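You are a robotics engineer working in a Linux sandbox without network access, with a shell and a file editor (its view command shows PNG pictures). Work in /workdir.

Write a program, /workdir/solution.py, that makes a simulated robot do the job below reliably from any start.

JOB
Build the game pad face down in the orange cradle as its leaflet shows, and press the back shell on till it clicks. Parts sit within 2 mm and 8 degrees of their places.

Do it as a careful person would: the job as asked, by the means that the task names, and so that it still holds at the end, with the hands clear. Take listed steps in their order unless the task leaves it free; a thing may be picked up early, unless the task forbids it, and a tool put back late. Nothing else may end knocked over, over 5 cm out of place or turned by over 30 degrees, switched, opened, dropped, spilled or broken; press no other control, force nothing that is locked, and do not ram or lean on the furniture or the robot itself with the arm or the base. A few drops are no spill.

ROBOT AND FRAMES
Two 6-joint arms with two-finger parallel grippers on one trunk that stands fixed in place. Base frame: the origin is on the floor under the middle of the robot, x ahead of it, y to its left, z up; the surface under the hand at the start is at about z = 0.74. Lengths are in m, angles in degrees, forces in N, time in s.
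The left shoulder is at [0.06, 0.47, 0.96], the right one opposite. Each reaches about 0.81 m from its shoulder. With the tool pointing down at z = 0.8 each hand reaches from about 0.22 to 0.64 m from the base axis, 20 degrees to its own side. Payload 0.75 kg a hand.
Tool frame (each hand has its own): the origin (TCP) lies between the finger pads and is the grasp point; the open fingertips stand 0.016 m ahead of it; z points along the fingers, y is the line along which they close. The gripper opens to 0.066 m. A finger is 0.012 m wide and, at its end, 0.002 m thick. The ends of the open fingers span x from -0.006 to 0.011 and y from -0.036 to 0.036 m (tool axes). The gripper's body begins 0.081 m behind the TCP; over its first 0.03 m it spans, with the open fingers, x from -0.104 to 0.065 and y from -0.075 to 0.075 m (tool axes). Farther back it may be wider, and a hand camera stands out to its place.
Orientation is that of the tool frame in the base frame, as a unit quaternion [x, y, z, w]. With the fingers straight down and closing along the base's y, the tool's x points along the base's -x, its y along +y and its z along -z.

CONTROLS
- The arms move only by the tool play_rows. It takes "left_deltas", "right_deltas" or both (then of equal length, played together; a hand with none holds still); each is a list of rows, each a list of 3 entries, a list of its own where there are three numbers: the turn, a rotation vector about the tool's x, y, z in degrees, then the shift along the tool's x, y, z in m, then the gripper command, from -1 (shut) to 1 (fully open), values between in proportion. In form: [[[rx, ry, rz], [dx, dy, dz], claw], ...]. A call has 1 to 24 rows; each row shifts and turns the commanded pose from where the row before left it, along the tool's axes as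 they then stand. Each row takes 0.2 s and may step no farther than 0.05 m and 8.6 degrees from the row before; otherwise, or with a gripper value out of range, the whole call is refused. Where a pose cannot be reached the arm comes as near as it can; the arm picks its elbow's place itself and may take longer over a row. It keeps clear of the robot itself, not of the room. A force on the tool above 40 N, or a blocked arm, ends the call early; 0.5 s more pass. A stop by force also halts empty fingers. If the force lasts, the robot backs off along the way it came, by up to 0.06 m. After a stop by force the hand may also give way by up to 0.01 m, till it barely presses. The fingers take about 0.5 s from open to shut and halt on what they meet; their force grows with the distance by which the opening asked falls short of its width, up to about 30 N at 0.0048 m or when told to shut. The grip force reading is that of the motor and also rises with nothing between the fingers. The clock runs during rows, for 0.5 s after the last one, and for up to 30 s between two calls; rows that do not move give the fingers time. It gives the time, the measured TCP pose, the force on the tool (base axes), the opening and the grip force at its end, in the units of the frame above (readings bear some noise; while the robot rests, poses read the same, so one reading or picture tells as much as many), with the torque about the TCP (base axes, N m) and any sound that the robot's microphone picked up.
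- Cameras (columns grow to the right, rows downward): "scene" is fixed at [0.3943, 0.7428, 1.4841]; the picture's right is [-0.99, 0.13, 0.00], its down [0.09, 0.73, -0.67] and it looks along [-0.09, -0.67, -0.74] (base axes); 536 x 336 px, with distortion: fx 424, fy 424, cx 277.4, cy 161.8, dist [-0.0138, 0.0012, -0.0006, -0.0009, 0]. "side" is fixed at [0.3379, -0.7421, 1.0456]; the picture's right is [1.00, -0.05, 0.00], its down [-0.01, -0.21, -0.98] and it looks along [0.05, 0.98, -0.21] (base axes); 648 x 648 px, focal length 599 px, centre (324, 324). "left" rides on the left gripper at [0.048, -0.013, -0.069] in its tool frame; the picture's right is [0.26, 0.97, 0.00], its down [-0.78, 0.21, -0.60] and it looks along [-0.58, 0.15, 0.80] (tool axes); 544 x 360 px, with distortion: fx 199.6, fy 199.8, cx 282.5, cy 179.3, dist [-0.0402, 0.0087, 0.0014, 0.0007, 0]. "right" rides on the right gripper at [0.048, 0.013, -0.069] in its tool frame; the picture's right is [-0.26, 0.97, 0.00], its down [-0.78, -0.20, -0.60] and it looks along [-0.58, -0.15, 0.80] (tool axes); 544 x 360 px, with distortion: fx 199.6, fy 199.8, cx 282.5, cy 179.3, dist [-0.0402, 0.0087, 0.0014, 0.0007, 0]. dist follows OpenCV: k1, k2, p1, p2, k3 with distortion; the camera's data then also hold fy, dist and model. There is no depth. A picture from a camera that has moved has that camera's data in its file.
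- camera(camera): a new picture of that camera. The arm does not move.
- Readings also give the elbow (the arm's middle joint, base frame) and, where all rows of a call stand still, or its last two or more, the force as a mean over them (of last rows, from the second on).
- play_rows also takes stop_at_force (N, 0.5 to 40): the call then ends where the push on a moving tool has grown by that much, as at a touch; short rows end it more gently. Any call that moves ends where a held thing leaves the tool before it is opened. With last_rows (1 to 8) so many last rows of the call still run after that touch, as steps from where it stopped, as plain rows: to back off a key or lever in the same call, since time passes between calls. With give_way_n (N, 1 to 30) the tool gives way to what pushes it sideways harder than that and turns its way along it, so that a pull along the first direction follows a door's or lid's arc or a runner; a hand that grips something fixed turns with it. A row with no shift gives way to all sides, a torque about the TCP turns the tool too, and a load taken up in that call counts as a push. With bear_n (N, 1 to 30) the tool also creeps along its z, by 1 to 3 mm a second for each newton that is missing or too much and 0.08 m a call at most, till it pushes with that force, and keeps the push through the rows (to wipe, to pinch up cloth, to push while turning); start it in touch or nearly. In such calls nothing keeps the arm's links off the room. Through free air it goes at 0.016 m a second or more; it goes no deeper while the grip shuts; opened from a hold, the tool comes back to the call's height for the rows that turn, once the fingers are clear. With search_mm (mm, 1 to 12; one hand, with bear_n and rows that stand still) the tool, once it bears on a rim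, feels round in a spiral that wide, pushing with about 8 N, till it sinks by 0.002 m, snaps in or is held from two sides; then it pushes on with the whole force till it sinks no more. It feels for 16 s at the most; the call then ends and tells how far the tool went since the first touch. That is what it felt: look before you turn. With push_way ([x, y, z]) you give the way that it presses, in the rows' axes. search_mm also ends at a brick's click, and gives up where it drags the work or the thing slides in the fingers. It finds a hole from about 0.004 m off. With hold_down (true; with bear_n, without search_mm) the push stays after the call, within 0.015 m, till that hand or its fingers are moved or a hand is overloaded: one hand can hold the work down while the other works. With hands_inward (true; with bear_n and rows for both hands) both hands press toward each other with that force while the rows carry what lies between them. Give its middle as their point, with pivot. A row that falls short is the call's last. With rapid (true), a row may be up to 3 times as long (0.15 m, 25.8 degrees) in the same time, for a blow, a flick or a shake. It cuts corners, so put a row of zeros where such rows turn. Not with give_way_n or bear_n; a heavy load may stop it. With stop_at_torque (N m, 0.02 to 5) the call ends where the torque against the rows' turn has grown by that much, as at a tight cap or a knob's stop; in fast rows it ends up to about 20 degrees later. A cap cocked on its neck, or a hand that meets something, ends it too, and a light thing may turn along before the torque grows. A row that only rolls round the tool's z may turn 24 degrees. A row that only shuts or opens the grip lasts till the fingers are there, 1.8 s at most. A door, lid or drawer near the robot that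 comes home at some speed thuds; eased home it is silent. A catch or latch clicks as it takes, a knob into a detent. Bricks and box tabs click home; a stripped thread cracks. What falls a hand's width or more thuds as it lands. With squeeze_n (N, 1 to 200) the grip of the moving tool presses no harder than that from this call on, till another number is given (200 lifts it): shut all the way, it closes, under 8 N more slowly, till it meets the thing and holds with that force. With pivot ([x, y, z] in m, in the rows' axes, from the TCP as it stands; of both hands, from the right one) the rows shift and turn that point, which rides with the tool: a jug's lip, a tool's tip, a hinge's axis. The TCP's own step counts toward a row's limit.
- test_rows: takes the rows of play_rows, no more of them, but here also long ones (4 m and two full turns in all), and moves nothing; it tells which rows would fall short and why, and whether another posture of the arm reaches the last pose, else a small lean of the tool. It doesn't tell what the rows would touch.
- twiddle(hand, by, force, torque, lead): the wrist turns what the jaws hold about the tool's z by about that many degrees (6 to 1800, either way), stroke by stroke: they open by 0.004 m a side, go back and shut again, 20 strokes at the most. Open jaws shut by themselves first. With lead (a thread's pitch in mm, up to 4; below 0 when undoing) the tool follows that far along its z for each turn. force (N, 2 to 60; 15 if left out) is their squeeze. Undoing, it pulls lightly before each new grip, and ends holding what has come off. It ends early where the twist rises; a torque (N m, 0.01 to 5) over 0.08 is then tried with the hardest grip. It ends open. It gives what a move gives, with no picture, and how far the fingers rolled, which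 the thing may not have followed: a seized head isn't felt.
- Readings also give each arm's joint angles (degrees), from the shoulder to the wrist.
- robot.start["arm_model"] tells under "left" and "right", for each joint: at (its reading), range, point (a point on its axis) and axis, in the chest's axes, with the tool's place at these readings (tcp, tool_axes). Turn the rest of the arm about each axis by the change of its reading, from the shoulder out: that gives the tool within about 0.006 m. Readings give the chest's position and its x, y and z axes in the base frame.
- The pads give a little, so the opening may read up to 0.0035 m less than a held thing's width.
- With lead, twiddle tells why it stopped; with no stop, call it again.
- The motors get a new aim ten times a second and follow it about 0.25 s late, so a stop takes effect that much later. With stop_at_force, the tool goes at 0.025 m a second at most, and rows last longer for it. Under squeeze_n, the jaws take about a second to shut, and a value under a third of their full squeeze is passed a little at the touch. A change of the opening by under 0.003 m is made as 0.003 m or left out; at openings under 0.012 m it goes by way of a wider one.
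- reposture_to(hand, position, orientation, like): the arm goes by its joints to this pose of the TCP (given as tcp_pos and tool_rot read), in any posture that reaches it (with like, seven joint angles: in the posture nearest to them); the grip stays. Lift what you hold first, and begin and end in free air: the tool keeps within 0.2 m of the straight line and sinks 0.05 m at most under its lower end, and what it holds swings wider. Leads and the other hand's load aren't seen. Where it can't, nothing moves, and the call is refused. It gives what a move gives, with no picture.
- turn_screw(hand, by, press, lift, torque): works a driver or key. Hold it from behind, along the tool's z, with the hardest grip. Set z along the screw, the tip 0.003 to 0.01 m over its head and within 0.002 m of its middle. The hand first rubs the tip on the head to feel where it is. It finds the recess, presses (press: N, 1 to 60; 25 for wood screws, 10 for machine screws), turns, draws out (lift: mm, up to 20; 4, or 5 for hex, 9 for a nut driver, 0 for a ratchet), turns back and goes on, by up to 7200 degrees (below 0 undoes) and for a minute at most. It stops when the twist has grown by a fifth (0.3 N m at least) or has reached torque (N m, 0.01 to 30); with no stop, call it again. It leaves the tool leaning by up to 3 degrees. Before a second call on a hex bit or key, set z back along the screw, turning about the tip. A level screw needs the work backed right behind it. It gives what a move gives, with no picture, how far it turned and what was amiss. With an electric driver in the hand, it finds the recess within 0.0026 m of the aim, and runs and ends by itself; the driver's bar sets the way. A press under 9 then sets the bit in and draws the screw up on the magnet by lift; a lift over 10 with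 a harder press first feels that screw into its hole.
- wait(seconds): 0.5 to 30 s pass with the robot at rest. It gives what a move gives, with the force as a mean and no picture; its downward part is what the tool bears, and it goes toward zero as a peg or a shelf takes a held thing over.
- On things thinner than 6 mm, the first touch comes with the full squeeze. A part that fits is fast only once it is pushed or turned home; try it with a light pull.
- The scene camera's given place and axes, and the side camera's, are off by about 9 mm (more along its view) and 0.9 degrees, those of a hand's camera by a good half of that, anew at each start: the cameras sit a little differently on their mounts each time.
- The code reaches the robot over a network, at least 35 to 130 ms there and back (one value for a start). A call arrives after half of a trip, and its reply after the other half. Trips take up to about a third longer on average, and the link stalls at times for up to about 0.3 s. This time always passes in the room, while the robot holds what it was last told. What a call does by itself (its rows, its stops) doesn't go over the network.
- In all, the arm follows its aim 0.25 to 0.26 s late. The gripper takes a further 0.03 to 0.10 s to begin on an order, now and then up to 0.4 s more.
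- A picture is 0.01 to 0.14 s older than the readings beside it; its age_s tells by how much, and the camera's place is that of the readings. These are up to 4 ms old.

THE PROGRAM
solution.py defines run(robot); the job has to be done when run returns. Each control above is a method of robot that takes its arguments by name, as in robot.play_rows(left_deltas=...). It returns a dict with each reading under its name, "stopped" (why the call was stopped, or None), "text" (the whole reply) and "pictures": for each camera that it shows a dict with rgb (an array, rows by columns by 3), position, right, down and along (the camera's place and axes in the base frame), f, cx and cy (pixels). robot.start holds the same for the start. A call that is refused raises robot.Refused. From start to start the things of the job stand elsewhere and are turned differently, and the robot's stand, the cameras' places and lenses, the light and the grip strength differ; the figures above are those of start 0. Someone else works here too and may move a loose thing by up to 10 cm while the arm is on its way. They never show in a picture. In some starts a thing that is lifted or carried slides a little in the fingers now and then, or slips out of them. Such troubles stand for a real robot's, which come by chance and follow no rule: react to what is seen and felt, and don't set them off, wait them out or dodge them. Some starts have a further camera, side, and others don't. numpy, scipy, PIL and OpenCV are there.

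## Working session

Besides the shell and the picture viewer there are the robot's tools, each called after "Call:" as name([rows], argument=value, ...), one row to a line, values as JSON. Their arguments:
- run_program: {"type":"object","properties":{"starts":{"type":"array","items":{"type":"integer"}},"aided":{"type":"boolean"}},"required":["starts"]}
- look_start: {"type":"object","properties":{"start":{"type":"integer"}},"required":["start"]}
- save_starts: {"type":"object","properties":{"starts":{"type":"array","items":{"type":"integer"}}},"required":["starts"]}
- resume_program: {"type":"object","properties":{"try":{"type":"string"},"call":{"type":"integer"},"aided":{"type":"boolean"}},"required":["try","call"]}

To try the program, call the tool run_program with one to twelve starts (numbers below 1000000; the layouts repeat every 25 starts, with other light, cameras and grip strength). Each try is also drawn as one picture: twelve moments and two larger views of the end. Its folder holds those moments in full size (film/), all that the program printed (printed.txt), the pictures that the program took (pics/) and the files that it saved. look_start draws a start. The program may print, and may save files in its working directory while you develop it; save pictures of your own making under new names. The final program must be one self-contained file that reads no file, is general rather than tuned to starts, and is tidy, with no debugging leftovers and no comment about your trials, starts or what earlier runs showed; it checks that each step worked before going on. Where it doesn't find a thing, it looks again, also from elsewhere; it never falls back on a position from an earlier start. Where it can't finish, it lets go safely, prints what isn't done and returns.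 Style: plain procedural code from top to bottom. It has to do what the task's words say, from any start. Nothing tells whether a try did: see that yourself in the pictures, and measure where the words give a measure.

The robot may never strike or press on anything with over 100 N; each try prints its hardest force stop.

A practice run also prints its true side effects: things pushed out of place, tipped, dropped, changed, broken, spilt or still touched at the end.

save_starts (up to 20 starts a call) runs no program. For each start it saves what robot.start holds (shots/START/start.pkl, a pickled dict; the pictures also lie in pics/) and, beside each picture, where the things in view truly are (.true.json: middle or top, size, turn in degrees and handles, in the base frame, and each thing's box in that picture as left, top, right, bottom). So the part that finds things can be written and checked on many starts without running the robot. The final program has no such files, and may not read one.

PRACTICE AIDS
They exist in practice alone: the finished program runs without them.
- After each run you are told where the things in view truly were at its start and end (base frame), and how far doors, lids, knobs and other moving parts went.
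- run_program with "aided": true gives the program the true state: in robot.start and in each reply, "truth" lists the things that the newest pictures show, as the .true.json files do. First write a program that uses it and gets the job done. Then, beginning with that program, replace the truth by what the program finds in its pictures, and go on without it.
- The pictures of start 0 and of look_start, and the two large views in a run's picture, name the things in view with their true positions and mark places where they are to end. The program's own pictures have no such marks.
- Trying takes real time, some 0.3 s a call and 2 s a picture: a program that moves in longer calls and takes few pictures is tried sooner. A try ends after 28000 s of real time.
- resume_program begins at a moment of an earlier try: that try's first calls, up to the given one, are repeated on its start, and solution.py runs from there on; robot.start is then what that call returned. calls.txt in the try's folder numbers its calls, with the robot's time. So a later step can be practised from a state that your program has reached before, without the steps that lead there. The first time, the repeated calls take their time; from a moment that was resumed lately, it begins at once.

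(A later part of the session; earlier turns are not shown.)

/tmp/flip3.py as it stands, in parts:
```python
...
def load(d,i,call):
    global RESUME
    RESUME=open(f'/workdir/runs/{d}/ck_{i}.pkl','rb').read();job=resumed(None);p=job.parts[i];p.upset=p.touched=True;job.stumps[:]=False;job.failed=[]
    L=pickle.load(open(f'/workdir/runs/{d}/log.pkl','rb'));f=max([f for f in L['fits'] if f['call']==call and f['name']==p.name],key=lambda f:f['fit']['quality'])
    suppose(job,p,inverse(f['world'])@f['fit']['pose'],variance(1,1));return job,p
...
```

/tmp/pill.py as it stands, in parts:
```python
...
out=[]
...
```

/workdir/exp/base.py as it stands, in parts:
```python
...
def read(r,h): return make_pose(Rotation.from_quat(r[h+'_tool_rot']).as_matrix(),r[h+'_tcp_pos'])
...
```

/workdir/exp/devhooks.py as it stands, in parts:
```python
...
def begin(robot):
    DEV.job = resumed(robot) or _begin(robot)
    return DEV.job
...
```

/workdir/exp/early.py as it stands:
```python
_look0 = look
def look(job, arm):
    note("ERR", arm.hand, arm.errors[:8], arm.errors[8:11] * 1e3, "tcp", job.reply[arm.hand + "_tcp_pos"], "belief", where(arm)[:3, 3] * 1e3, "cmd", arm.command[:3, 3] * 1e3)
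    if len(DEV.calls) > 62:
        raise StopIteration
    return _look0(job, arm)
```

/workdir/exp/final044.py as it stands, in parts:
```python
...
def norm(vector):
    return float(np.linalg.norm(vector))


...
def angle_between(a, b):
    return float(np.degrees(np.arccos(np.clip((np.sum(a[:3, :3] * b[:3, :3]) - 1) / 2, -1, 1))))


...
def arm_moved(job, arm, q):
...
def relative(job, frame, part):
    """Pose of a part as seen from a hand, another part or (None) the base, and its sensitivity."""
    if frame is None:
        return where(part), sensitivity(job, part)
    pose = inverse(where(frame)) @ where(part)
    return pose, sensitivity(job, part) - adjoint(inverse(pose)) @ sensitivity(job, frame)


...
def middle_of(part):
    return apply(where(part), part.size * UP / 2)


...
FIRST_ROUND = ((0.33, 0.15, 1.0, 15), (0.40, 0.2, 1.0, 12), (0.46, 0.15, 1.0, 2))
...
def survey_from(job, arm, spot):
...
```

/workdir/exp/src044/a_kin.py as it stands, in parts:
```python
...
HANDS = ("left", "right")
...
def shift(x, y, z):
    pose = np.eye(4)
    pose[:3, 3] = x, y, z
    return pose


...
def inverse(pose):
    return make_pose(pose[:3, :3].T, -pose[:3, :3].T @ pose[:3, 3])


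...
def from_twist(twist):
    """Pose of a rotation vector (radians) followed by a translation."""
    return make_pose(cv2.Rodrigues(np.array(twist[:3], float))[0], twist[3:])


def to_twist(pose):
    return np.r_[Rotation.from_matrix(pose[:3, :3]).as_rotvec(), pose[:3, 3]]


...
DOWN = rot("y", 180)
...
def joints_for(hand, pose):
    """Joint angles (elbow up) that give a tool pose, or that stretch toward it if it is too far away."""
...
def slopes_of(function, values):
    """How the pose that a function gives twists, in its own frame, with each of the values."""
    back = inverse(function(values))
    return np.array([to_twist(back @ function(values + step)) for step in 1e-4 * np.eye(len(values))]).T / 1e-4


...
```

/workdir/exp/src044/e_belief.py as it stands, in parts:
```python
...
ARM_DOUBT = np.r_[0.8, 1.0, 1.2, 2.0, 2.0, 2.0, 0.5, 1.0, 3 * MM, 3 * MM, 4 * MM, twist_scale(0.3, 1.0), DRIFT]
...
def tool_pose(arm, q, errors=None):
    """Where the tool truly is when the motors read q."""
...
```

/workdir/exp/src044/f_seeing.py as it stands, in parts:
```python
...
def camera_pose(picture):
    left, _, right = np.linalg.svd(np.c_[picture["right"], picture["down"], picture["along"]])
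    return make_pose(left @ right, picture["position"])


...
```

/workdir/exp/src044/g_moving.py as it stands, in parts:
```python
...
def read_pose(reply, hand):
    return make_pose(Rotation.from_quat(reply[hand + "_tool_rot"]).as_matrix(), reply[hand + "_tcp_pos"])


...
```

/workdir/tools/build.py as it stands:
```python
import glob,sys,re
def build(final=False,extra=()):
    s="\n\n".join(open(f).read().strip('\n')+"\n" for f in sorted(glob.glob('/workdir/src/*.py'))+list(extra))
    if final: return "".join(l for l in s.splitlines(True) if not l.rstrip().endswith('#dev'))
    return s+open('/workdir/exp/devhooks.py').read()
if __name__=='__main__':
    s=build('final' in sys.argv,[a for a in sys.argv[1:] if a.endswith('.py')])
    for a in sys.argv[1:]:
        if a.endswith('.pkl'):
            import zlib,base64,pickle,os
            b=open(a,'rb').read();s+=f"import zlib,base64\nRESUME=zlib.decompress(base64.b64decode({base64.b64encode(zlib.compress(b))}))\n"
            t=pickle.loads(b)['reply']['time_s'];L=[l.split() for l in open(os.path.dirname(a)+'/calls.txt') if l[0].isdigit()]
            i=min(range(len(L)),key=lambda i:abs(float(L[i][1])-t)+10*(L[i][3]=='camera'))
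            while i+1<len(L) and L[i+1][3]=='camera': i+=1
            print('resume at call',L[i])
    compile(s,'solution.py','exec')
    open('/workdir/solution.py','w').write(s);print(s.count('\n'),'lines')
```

```bash
cd /workdir; grep "^\[12\]" runs/047_start622/notes.txt | cut -c1-130 | head -20; grep -n "def survey_from" -A26 src/i_job.py | cut -d- -f2- | cut -c1-150; grep -n "FIRST_ROUND =" -A2 src/*.py | cut -c1-170; sed -n 279,333p src/f_seeing.py | grep -v "^$" | cut -c1-150; cat > /tmp/err.py <<'EOF'
import glob,pickle,sys
sys.path.insert(0,'tools')
import build
exec(build.build(True))
np.set_printoptions(precision=2,suppress=True,linewidth=170)
seen={}
for f in sorted(glob.glob('runs/*/ck_1[0-3].pkl')):
    try: seen[f.split('start')[1].split('/')[0]]=[(a.hand,a.errors) for a in pickle.load(open(f,'rb'))['arms']]
    except Exception as e: pass
print(len(seen))
pickle.dump(seen,open('exp/arm_errors.pkl','wb'))
E=np.array([e for v in seen.values() for h,e in v if len(e)==23]);print(len(E));print(E[:,:8].mean(0),E[:,:8].std(0),np.abs(E[:,:8]).max(0))
print(np.corrcoef(E[:,:6].T))
for P in ((0.33,0.15,1.0),(0.42,0.1,0.77),(0.3,0.2,0.77),(0.4,0.35,0.8)):
    D=[]
    for v in seen.values():
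        for h,e in v:
            if len(e)!=23: continue
            pose=shift(P[0],P[1]*(1 if h=='left' else -1),P[2])@DOWN;q=joints_for(h,pose);a=SimpleNamespace(hand=h)
            D.append((tool_pose(a,q,e)-tool_pose(a,q,0*e))[:3,3]*1e3*(1,1 if h=='left' else -1,1))
    D=np.array(D);print(P,D.mean(0),D.std(0),np.abs(D).max(0))
    J=slopes_of(lambda e:tool_pose(a,q,e),np.zeros(23))[3:]*ARM_DOUBT;print('   prior',np.sqrt(np.diag(J@J.T))*1e3)
EOF
OMP_NUM_THREADS=1 python /tmp/err.py
```

```text
[12]   track cradle s0.14 q0.08 n19 t0.15 d0.48 [  4.07  -5.77   3.83  54.81  10.45 -49.19]
[12]   track front shell s0.57 q0.37 n229 t0.01 d0.43 [ -0.7    1.92   3.51   8.52  -0.95 -26.33]
[12]   track back shell s0.41 q0.25 n88 t0.03 d0.50 [ 2.27  2.82 -0.8  27.77 14.01 54.4 ]
[12]   track circuit board s0.19 q0.06 n65 t0.02 d0.53 [-0.47 -1.37 -1.85  0.77  1.36  3.24]
[12]   track direction key s0.81 q0.41 n42 t0.01 d0.40 [-4.39  5.8   8.33  0.08 14.75 22.52]
[12]   track direction contact pad s0.87 q0.62 n182 t0.01 d0.34 [ 4.5   4.31 -1.22 -4.94 12.73 25.41]
[12]   track button contact pad s0.40 q0.17 n86 t0.02 d0.36 [ 5.02  1.81 -2.62  7.16 12.04 32.24]
[12]   track menu contact pad s0.18 q0.09 n25 t0.11 d0.44 [-4.05 -5.32 10.02 -4.66 -3.32 -3.07]
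[12]   track white button none
[12]   track orange button none
[12]   track purple button none
[12]   track first menu key s0.92 q0.36 n22 t0.01 d0.41 [ -0.73  -0.3   -3.46 -14.45 -14.4  -19.74]
[12]   track second menu key s0.95 q0.44 n18 t0.01 d0.41 [-0.65  0.29  5.11  2.83 -3.95  7.32]
15:def survey_from(job, arm, spot):
    arm.claw = 1.0
    travel(job, arm, survey_pose(arm, *spot))
    view = look(job, arm)
    for part in sorted(job.parts, key=lambda part: (part.pose is None, -part.size.prod())):
        if part.pose is None:
            discover(job, view, part)
        elif not part.done:
            track(job, view, part)
    note_mat(job, view)


def look_at(job, arm, part):
    """A picture of a loose part. One that was upset may lie in the assembly, so that is followed as well."""
    view = look(job, arm)
    if part.upset:
        track(job, view, base_of(job, part))
    return view


def seek_at(job, arm, part, spot):
    """Look for a part at and round a spot on the table, from one side after another."""
    waist, arm.claw, shots = joints_for(arm.hand, spot @ DOWN)[0], 1.0, []
    for turn, distance, slant in ((0, 0.19, 42), (80, 0.13, 28), (0, 0.13, 28), (-80, 0.13, 28)):
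        like = shift(*spot[:2, 3], 0.88) @ rot("z", waist) @ rot("y", -12) @ rot("z", turn) @ DOWN
        travel(job, arm, side_view(job, arm, spot[:3, 3] + 0.02 * UP, like, distance, slant))
        view = look_at(job, arm, part)
src/i_job.py:5:FIRST_ROUND = ((0.33, 0.15, 1.0, 15), (0.40, 0.2, 1.0, 12), (0.46, 0.15, 1.0, 2))
src/i_job.py-6-CLOSER_ROUND = ((0.52, 0.3, 0.94, -8), (0.40, 0.32, 0.93, 8), (0.28, 0.3, 0.93, 12), (0.27, 0.08, 0.92, 8),
src/i_job.py-7-                (0.35, 0.08, 0.92, 5), (0.42, 0.1, 0.92, 0), (0.5, 0.12, 0.92, -12))
def recognise(job, view, part, spot, reach=0.008):
    """Try each way the part may lie near a spot on the table, and adopt the best if the picture bears it out."""
    camera, hand = world_in(view), sensitivity(job, view.arm)
    up, depth, others = camera[:3, 2], (camera @ spot)[2, 3], scenery(job, view, part, camera @ spot)[1:]
    if depth < 0.03:
        return False
    rise = np.percentile(height_map(job, part)[cells(apply(spot, part.mesh.start))], 70) - TABLE_Z if part.upset else 0
    (restings, spot_doubt), guesses, fits = resting_poses(part, rise), [], []
    def attempt(pose, doubt, fit=None):
        bodies, sway = [(TARGET, part.mesh, pose)] + others, adjoint(inverse(pose) @ view.arm.eye) @ hand
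        seen_doubt = doubt + sway @ job.doubt @ sway.T
        fit = (refit(view, bodies, fit, pose, seen_doubt) if fit
               else fit_pose(view, bodies, TARGET, up, pose, pose, seen_doubt, WIDE_SEARCH))
        note_fit("recognise", job, view, part, fit, pose)  #dev
        if fit and fit.tint < 0.06 and fit.count > part.upset * min(part.size[0] * view.focal / depth, 60):
            fits.append((pose, doubt, fit, seen_doubt))
            fits.sort(key=lambda entry: -entry[2].quality)
    for resting in restings:
        bodies, turn = [(TARGET, part.mesh, camera @ spot @ resting)] + others, adjoint(inverse(resting))
        guesses.append((*best_shift(view, bodies, TARGET, up, (reach + 0.15 * part.size[0]) * view.focal / depth),
                        turn @ spot_doubt @ turn.T))
    for _, pose, doubt in sorted(guesses, key=lambda guess: -guess[0])[:8 if part.upset else 3]:
        attempt(pose, doubt)
    if fits and part.turns == 1:
        attempt(fits[0][2].pose @ rot("z", 180), fits[0][1])
    if not fits or fits[0][2].share < 0.4:
        return False
    attempt(*fits[0][:3])
    face_down = part.kind == "pad" and part.upset and not shows_contacts(view, part, fits[0][2].pose)
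    if face_down:
        back, doubt, fits[:] = fits[0][2].pose @ shift(0, 0, 2 * MM), fits[0][1], []
        for axis in "xy":
            attempt(back @ rot(axis, 180), doubt)
    if not fits or not believable(fits[0][2], share_for(part) + 0.28 * face_down):
        return False
    pose, doubt, fit, seen_doubt = fits[0]
    surprise = to_twist(inverse(pose) @ fit.pose)
    expected = surprise @ np.linalg.solve(seen_doubt, surprise) < 20
    suppose(job, part, inverse(camera) @ pose, doubt if expected else variance(10, 10))
    take_in(job, view, part, fit)
    part.sure = norm(fit.pose[:3, 3]) < 0.19
    return True
def discover(job, view, part):
    """Look for a part anywhere in a picture, except where it was often sought in vain."""
    spots = [spot for spot in patches(job, view, part) if not often_missed(part, spot)][:3]
    found = any(recognise(job, view, part, spot) for spot in spots)
    part.sure, part.hints = False, [] if found else part.hints + spots
    return found
# ---------------------------------------------------------------- finding a key that has fallen among other parts
111
222
[-0.07  0.13 -0.08  0.07  0.33  0.21 -0.02 -0.1 ] [0.71 0.3  0.36 2.29 1.29 1.98 0.12 0.29] [1.59 1.42 1.85 4.83 3.17 4.6  0.4  1.09]
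[[ 1.   -0.25  0.04 -0.87  0.01  0.24]
 [-0.25  1.   -0.5   0.15  0.16  0.04]
 [ 0.04 -0.5   1.   -0.08 -0.19 -0.25]
 [-0.87  0.15 -0.08  1.   -0.01 -0.12]
 [ 0.01  0.16 -0.19 -0.01  1.    0.02]
 [ 0.24  0.04 -0.25 -0.12  0.02  1.  ]]
(0.33, 0.15, 1.0) [ 0.11  0.35 -1.23] [4.08 4.82 1.4 ] [13.1  14.64  4.66]
   prior [ 9.48  9.45 11.2 ]
(0.42, 0.1, 0.77) [-0.48  0.14 -1.54] [3.46 5.17 1.41] [12.74 13.6   4.45]
   prior [10.71 10.76 12.52]
(0.3, 0.2, 0.77) [-0.39  0.13 -1.52] [3.39 4.88 1.1 ] [12.64 12.65  3.97]
   prior [10.   10.6   8.89]
(0.4, 0.35, 0.8) [-0.44 -0.06 -1.47] [4.1  4.06 1.12] [13.1  10.83  3.99]
   prior [11.81  8.22  9.08]
```

```bash
cd /workdir; ls runs/*/pics/000_left.png | wc -l; ls runs/*/log.pkl | wc -l; nproc; grep -n "^def begin" -A22 src/i_job.py | cut -d- -f2- | cut -c1-150; cat > /tmp/mount.py <<'EOF'
import glob,pickle,sys
sys.path.insert(0,'tools')
import build
exec(build.build(True))
np.set_printoptions(precision=2,suppress=True,linewidth=170)
M=[]
for n in range(30):
    s=pickle.load(open(f'shots/{n}/start.pkl','rb'))
    M.append([to_twist(inverse(read_pose(s,h))@camera_pose(s['pictures'][h]))*np.r_[[57.3]*3,[1e3]*3] for h in HANDS])
M=np.array(M);print(M.mean(0),M.std(0))
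print(list(s['pictures']['left']))
EOF
python /tmp/mount.py; ls shots/3/pics; head -c 400 shots/3/pics/*scene.true.json
```

```text
88
163
2
427:def begin(robot):
    """Set up the two arms, the parts and the filter."""
    arms, parts = [], make_parts()
    for index, hand in enumerate(HANDS):
        reading = read_pose(robot.start, hand)
        arms.append(SimpleNamespace(
            kind="arm", hand=hand, slot=len(ARM_DOUBT) * index + np.arange(len(ARM_DOUBT)),
            errors=np.zeros(len(ARM_DOUBT)), q=joints_for(hand, reading), command=reading, in_step=False,
            parked=False, opening=robot.start[hand + "_gripper_width"], claw=1.0, empty_at=0.0, eye_quality=-1.0,
            lead=LEAD.copy(), lead_doubt=np.diag(LEAD_DOUBT.ravel() ** 2), learnt_at=np.zeros(6)))
        calibrate_camera(arms[-1], robot.start["pictures"][hand])
    for index, part in enumerate(parts):
        part.slot = 2 * len(ARM_DOUBT) + 6 * index + np.arange(6)
    return SimpleNamespace(robot=robot, reply=robot.start, arms=arms, parts=parts, cradle=parts[0],
                           shell=parts[1], bare=np.zeros(MAP_SIZE, bool), free=np.zeros(MAP_SIZE, bool),
                           stumps=np.zeros(MAP_SIZE, bool), failed=[], riders=[],
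                           doubt=np.diag(np.r_[ARM_DOUBT, ARM_DOUBT, np.zeros(6 * len(parts))] ** 2))


def move_part(job, plan, part):
    """Carry out one plan. True if the part was let go at its seat."""
    try:
        if not pick_up(job, plan, part):
[[-31.17 -24.01  72.44  48.31 -12.84 -68.79]
 [-25.7  -33.4  100.85  48.92  13.57 -68.27]] [[0.07 0.07 0.06 0.16 0.2  0.16]
 [0.08 0.09 0.06 0.12 0.17 0.14]]
['position', 'right', 'down', 'along', 'f', 'cx', 'cy', 'fy', 'dist', 'model', 'age_s', 'rgb']
000_left.json
000_left.png
000_left.true.json
000_right.json
000_right.png
000_right.true.json
000_scene.json
000_scene.png
000_scene.true.json
000_side.json
000_side.png
000_side.true.json
{"time_s": 0.0, "things": [{"name": "front shell", "centre": [0.437, 0.163, 0.752], "size": [0.168, 0.058, 0.023], "yaw": -103.0, "tilt": 0, "foot_top_z": [0.74, 0.763], "box": [288, 216, 354, 291]}, {"name": "direction key", "centre": [0.592, -0.025, 0.747], "size": [0.03, 0.03, 0.015], "yaw": 121.0, "tilt": 0, "foot_top_z": [0.74, 0.755], "box": [192, 223, 207, 239]}, {"name": "pad button", "cen
```

```bash
cd /workdir && tail -8 exp/devhooks.py | cut -c1-260; cat > exp/survey_data.py <<'EOF'
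# collects the start pictures and first survey pictures of earlier runs -> exp/surveys/N.pkl (with calibrated eyes)
import glob,pickle,sys,os,json
sys.path.insert(0,'tools')
import build
exec(build.build(True))
os.makedirs('exp/surveys',exist_ok=True)
S=[pickle.load(open(f'shots/{n}/start.pkl','rb')) for n in range(30)]
MOUNT={h:from_twist(np.mean([to_twist(inverse(read_pose(s,h))@camera_pose(s['pictures'][h])) for s in S],axis=0)) for h in HANDS}
def from_pics(d):
    def pic(f):
        p=json.load(open(f[:-4]+'.json'));p['rgb']=cv2.imread(f)[...,::-1].copy();return p
    fs=[f for f in sorted(glob.glob(d+'/pics/*t.png')) if '/000_' not in f][:6]
    return {h:pic(f'{d}/pics/000_{h}.png') for h in HANDS},[(f[:-4].split('_')[-1],pic(f)) for f in fs]
def from_log(d):
    L=pickle.load(open(d+'/log.pkl','rb'))
    dec=lambda p:{**p,'rgb':p['rgb'] if np.ndim(p['rgb'])==3 else cv2.imdecode(p['rgb'],1)}
    assert L['start']['time_s']<1
    return {h:dec(L['start']['pictures'][h]) for h in HANDS},[(c[1]['camera'],dec(c[2]['pictures'][c[1]['camera']])) for c in L['calls'][:17] if c[0]=='camera'][:6]
starts=sorted({int(d.split('start')[1]) for d in glob.glob('runs/*_start*')})
for n in starts[int(sys.argv[1])::2]:
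    if os.path.exists(f'exp/surveys/{n}.pkl'): continue
    for d in sorted(glob.glob(f'runs/*_start{n}'))[::-1]:
        got=None
        for how in (from_pics,from_log):
            try:
                first,pics=how(d)
                if [h for h,p in pics]==['right']*3+['left']*3 and min(p['position'][2] for h,p in pics)>1: got=1;break
            except Exception as e: pass
        if not got: continue
        start={'pictures':first}
        for h in HANDS:
            T=camera_pose(first[h])@inverse(MOUNT[h])
            start.update({h+'_tcp_pos':T[:3,3],h+'_tool_rot':Rotation.from_matrix(T[:3,:3]).as_quat(),h+'_gripper_width':0.066})
        job=begin(SimpleNamespace(start=start));start.pop('pictures')
        pickle.dump(dict(start=start,eyes={a.hand:(a.eye,a.eye_quality,a.gains) for a in job.arms},
                         pics=[(h,joints_for(h,camera_pose(p)@inverse(MOUNT[h])),p) for h,p in pics]),open(f'exp/surveys/{n}.pkl','wb'))
        break
EOF
export OMP_NUM_THREADS=1 OPENBLAS_NUM_THREADS=1; (timeout 570 python exp/survey_data.py 0 & timeout 570 python exp/survey_data.py 1; wait) 2>&1 | tail -5; ls exp/surveys | wc -l; df -h . | tail -1
```

```text
    try: _run(_Rec(robot))
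    except Exception:
        note(_tb.format_exc()); raise
    finally:
        if not DEV.replay:
            note("real", _time.time() - t, "cpu", _time.process_time() - c)
            open('notes.txt', 'w').write("\n".join(DEV.notes) + "\n")
            _pickle.dump(dict(start=dict(robot.start), calls=DEV.calls, leads=DEV.leads, fits=DEV.fits, resume=RESUME), open('log.pkl', 'wb'))
154
/dev/vda        252G   16G   67G  19% /
```

```bash
cd /workdir && cat > exp/survey_test.py <<'EOF'
# usage: survey_test.py program.py out.pkl half  -> replays the first survey of recorded starts
import glob,pickle,sys,os,json
exec(open(sys.argv[1]).read())
OUT={};LOG=[];NOW={}
def calibrate_camera(arm,picture): arm.eye,arm.eye_quality,arm.gains=NOW['eyes'][arm.hand]
def travel(job,arm,goal):
    h,q,NOW['pic']=NOW['pics'].pop(0);assert h==arm.hand;arm_moved(job,arm,q);return True
_take_in=take_in
def take_in(job,view,part,fit):
    pose,matrix=relative(job,view.arm,part);s=to_twist(inverse(view.arm.eye@pose)@fit.pose)
    LOG.append((6-len(NOW['pics']),sys._getframe(1).f_code.co_name,part.name,fit.share,fit.quality,fit.count,s));_take_in(job,view,part,fit)
starts=sorted(int(os.path.basename(f)[:-4]) for f in glob.glob('exp/surveys/*.pkl'))
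for n in (starts[int(sys.argv[3])::2] if len(sys.argv)==4 and int(sys.argv[3])<2 else map(int,sys.argv[3:])):
    NOW.update(pickle.load(open(f'exp/surveys/{n}.pkl','rb')));LOG=[]
    robot=SimpleNamespace(start={**NOW['start'],'pictures':dict(left=0,right=0)},camera=lambda camera:{'pictures':{camera:NOW['pic']}})
    job=begin(robot)
    for arm,spot in product(job.arms[::-1],FIRST_ROUND): survey_from(job,arm,spot)
    OUT[n]=dict(errors={a.hand:a.errors for a in job.arms},parts={p.name:None if p.pose is None else middle_of(p) for p in job.parts},log=LOG)
    pickle.dump(OUT,open(sys.argv[2],'wb'))
EOF
cat > exp/survey_stat.py <<'EOF'
import glob,pickle,sys,json
exec(open('exp/final044.py').read())
np.set_printoptions(precision=1,suppress=True,linewidth=170)
FINAL={int(k):dict(v) for k,v in pickle.load(open('exp/arm_errors.pkl','rb')).items()}
for tag in sys.argv[1:]:
    R={}
    for f in glob.glob(f'/tmp/sv_{tag}_*.pkl'): R.update(pickle.load(open(f,'rb')))
    A,Z,P,miss,left=[],[],[],0,[]
    for n,r in sorted(R.items()):
        for h,e in r['errors'].items():
            q=joints_for(h,shift(0.42,0.1*(1 if h=='left' else -1),0.77)@DOWN);a=SimpleNamespace(hand=h);T=tool_pose(a,q,e)
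            Z.append((abs((T-tool_pose(a,q,0*e))[2,3]*1e3+1.5),n,h))
            if n in FINAL: F=tool_pose(a,q,FINAL[n][h]);A.append((norm((T-F)[:2,3])*1e3,abs((T-F)[2,3])*1e3,angle_between(T,F),n,h))
        things=[t for f in glob.glob(f'shots/{n%25}/pics/*.true.json') for t in json.load(open(f))['things']]
        for name,m in r['parts'].items():
            k={'circuit board':'pad circuit board'}.get(name,'menu key' if 'menu key' in name else 'pad button' if name.endswith('button') else name)
            if m is None: miss+=1
            elif any(t['name']==k for t in things): P.append((min(norm(m-t['centre']) for t in things if t['name']==k)*1e3,n,name))
        left.append((sum(l[0]>3 for l in r['log']),n))
    pc=lambda v:np.percentile(v,(50,90,99,100),axis=0).T
    print('==',tag,len(R),'unfound',miss,'fewest left fits',sorted(left)[:4],'mean',np.mean([l[0] for l in left]).round(1))
    print(' z off',pc([z[0] for z in Z]),[(round(z[0]),)+z[1:] for z in sorted(Z)[-3:]])
    print(' vs final xy/z/deg',pc([a[:3] for a in A]).tolist().__class__(map(lambda v:np.round(v,1).tolist(),pc([a[:3] for a in A]))),[(round(a[2],1),)+a[3:] for a in sorted(A,key=lambda a:a[2])[-3:]])
    print(' parts',pc([p[0] for p in P]),[(round(p[0]),)+p[1:] for p in sorted(P)[-4:]])
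EOF
export OMP_NUM_THREADS=1 OPENBLAS_NUM_THREADS=1; (python exp/survey_test.py exp/final044.py /tmp/sv_old_0.pkl 0 & python exp/survey_test.py exp/final044.py /tmp/sv_old_1.pkl 1; wait) 2>&1 | tail -5; python exp/survey_stat.py old
```

```text
== old 154 unfound 32 fewest left fits [(9, 7), (10, 607), (11, 507), (14, 432)] mean 26.4
 z off [1.2 2.9 4.3 5. ] [(4, 215, 'right'), (4, 317, 'left'), (5, 400, 'right')]
 vs final xy/z/deg [[2.4, 5.1, 8.9, 10.3], [0.7, 1.5, 2.8, 3.0], [0.3, 0.6, 0.8, 0.8]] [(0.8, 201, 'right'), (0.8, 116, 'right'), (0.8, 300, 'left')]
 parts [  4.3   8.9  17.7 414.2] [(390, 507, 'second menu key'), (391, 7, 'second menu key'), (394, 207, 'second menu key'), (414, 122, 'first menu key')]
```

```bash
cd /workdir && ls src tools exp | head -120 && wc -l src/*.py && ls exp/surveys | wc -l && ls exp/surveys/622.pkl
```

```text
exp:
arm_errors.pkl
base.py
cases.pkl
cases2.pkl
devhooks.py
drops.py
drops2.py
drops3.py
e1.py
e2.py
e3.py
e4.py
e5.py
e6.py
e7.py
e8.py
early.py
final031.py
final039.py
final044.py
flips.py
he5.pkl
heldset.py
heldtest.py
ins1.py
k1.py
k2.py
k3.py
k6left.pkl
k6right.pkl
old_kin.py
old_vision.py
p2.py
p3.py
par.json
pmodels.py
probe.py
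refit.py
sh5.pkl
src016
src019
src020
src021
src023
src024
src026
src027
src028
src029
src031
src033
src035
src036
src037
src038
src039
src044
st_poses.pkl
st_poses0.pkl
study.py
study1.py
survey_data.py
survey_stat.py
survey_test.py
surveys
t1.py
t10.py
t11.py
t12.py
t13.py
t14.py
t15.py
t16.py
t2.py
t3.py
t4.py
t5.py
t6.py
t7.py
t8.py
t9.py

src:
a_kin.py
b_mesh.py
c_models.py
d_vision.py
e_belief.py
f_seeing.py
g_moving.py
h_plan.py
i_job.py

tools:
best.py
build.py
call.py
cases.py
dev.py
dropsum.py
ed.py
edges.py
gate.py
hist.py
jumps.py
jumps2.py
keyh.py
mkck.py
mont.py
n.sh
off.py
plancases.py
relog.py
seatstat.py
see.py
starts.py
study.py
study2.py
sum.py
   141 src/a_kin.py
    60 src/b_mesh.py
   147 src/c_models.py
   268 src/d_vision.py
    93 src/e_belief.py
   404 src/f_seeing.py
   245 src/g_moving.py
   215 src/h_plan.py
   552 src/i_job.py
  2125 total
154
exp/surveys/622.pkl
```

```bash
cd /workdir && cat src/e_belief.py
```

```text
# ---------------------------------------------------------------- where things are: one Kalman filter for all

# An arm's errors: joint offsets and the give of shoulder and elbow (degrees), the place of its base, a fixed twist
# of the tool, and a twist that drifts as the posture changes.
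DRIFT = twist_scale(0.25, 0.7)
ARM_DOUBT = np.r_[0.8, 1.0, 1.2, 2.0, 2.0, 2.0, 0.5, 1.0, 3 * MM, 3 * MM, 4 * MM, twist_scale(0.3, 1.0), DRIFT]
TOOL_OFFSET = np.array([0, 0, 0, -1.1, 0, -2.5]) * MM


def tool_pose(arm, q, errors=None):
    """Where the tool truly is when the motors read q."""
    errors = arm.errors if errors is None else errors
    upper, fore = np.sin(np.radians([q[1] + UPPER_ARM_BEND, q[1] + q[2]]))
    give = np.r_[0, errors[6] * (0.8 * upper + 0.5 * fore), errors[7] * 0.5 * fore, 0, 0, 0]
    return (shift(*errors[8:11]) @ forward(arm.hand, q + errors[:6] + give)
            @ from_twist(TOOL_OFFSET + errors[11:17] + errors[17:]))


def motor_angles(arm, pose):
    """What the motors read when the tool truly is at this pose."""
    q = joints_for(arm.hand, pose)
    for _ in range(4):
        q = joints_for(arm.hand, forward(arm.hand, q) @ inverse(tool_pose(arm, q)) @ pose)
    return q


def arm_moved(job, arm, q):
    keep, slot = np.exp(-(0.6 + norm((q - arm.q) * (1.5, 1.5, 1, 0.7, 0.7, 0.4))) / 60), arm.slot[17:]
    arm.q = q
    arm.errors[17:] *= keep
    job.doubt[slot] *= keep
    job.doubt[:, slot] *= keep
    job.doubt[slot, slot] += (1 - keep ** 2) * DRIFT ** 2


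def where(thing):
    """Pose in the base frame of a hand or a part."""
    if thing.kind == "arm":
        return tool_pose(thing, thing.q)
    return thing.pose if thing.parent is None else where(thing.parent) @ thing.pose


def sensitivity(job, thing):
    """How the pose of a hand or a part twists with each state of the filter."""
    matrix = np.zeros((6, len(job.doubt)))
    if thing.kind == "arm":
        matrix[:, thing.slot] = slopes_of(lambda errors: tool_pose(thing, thing.q, errors), thing.errors)
        return matrix
    matrix[:, thing.slot] = np.eye(6)
    return matrix if thing.parent is None else matrix + adjoint(inverse(thing.pose)) @ sensitivity(job, thing.parent)


def relative(job, frame, part):
    """Pose of a part as seen from a hand, another part or (None) the base, and its sensitivity."""
    if frame is None:
        return where(part), sensitivity(job, part)
    pose = inverse(where(frame)) @ where(part)
    return pose, sensitivity(job, part) - adjoint(inverse(pose)) @ sensitivity(job, frame)


def loosen(job, part, doubt):
    job.doubt[np.ix_(part.slot, part.slot)] += doubt


def attach(job, part, parent):
    """From now on the part rides with this hand or part, or (None) stays on the table."""
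    change = np.eye(len(job.doubt))
    part.pose, change[part.slot] = relative(job, parent, part)
    part.parent, job.doubt = parent, change @ job.doubt @ change.T


def suppose(job, part, pose, doubt, parent=None):
    """Drop what was known about a part and start from this pose."""
    part.pose, part.parent = pose, parent
    job.doubt[part.slot] = 0
    job.doubt[:, part.slot] = 0
    loosen(job, part, doubt)


def correct(job, matrix, information, pull, noise):
    """Take in a measurement of matrix @ state, given by its information and its weighted surprise."""
    shared = job.doubt @ matrix.T
    gain = shared @ np.linalg.inv(information @ (matrix @ shared + noise) + np.eye(len(matrix)))
    job.doubt -= gain @ information @ shared.T
    job.doubt = (job.doubt + job.doubt.T) / 2
    step = gain @ pull
    for arm in job.arms:
        arm.errors = arm.errors + step[arm.slot]
    for part in job.parts:
        if part.pose is not None:
            part.pose = part.pose @ from_twist(step[part.slot])
```

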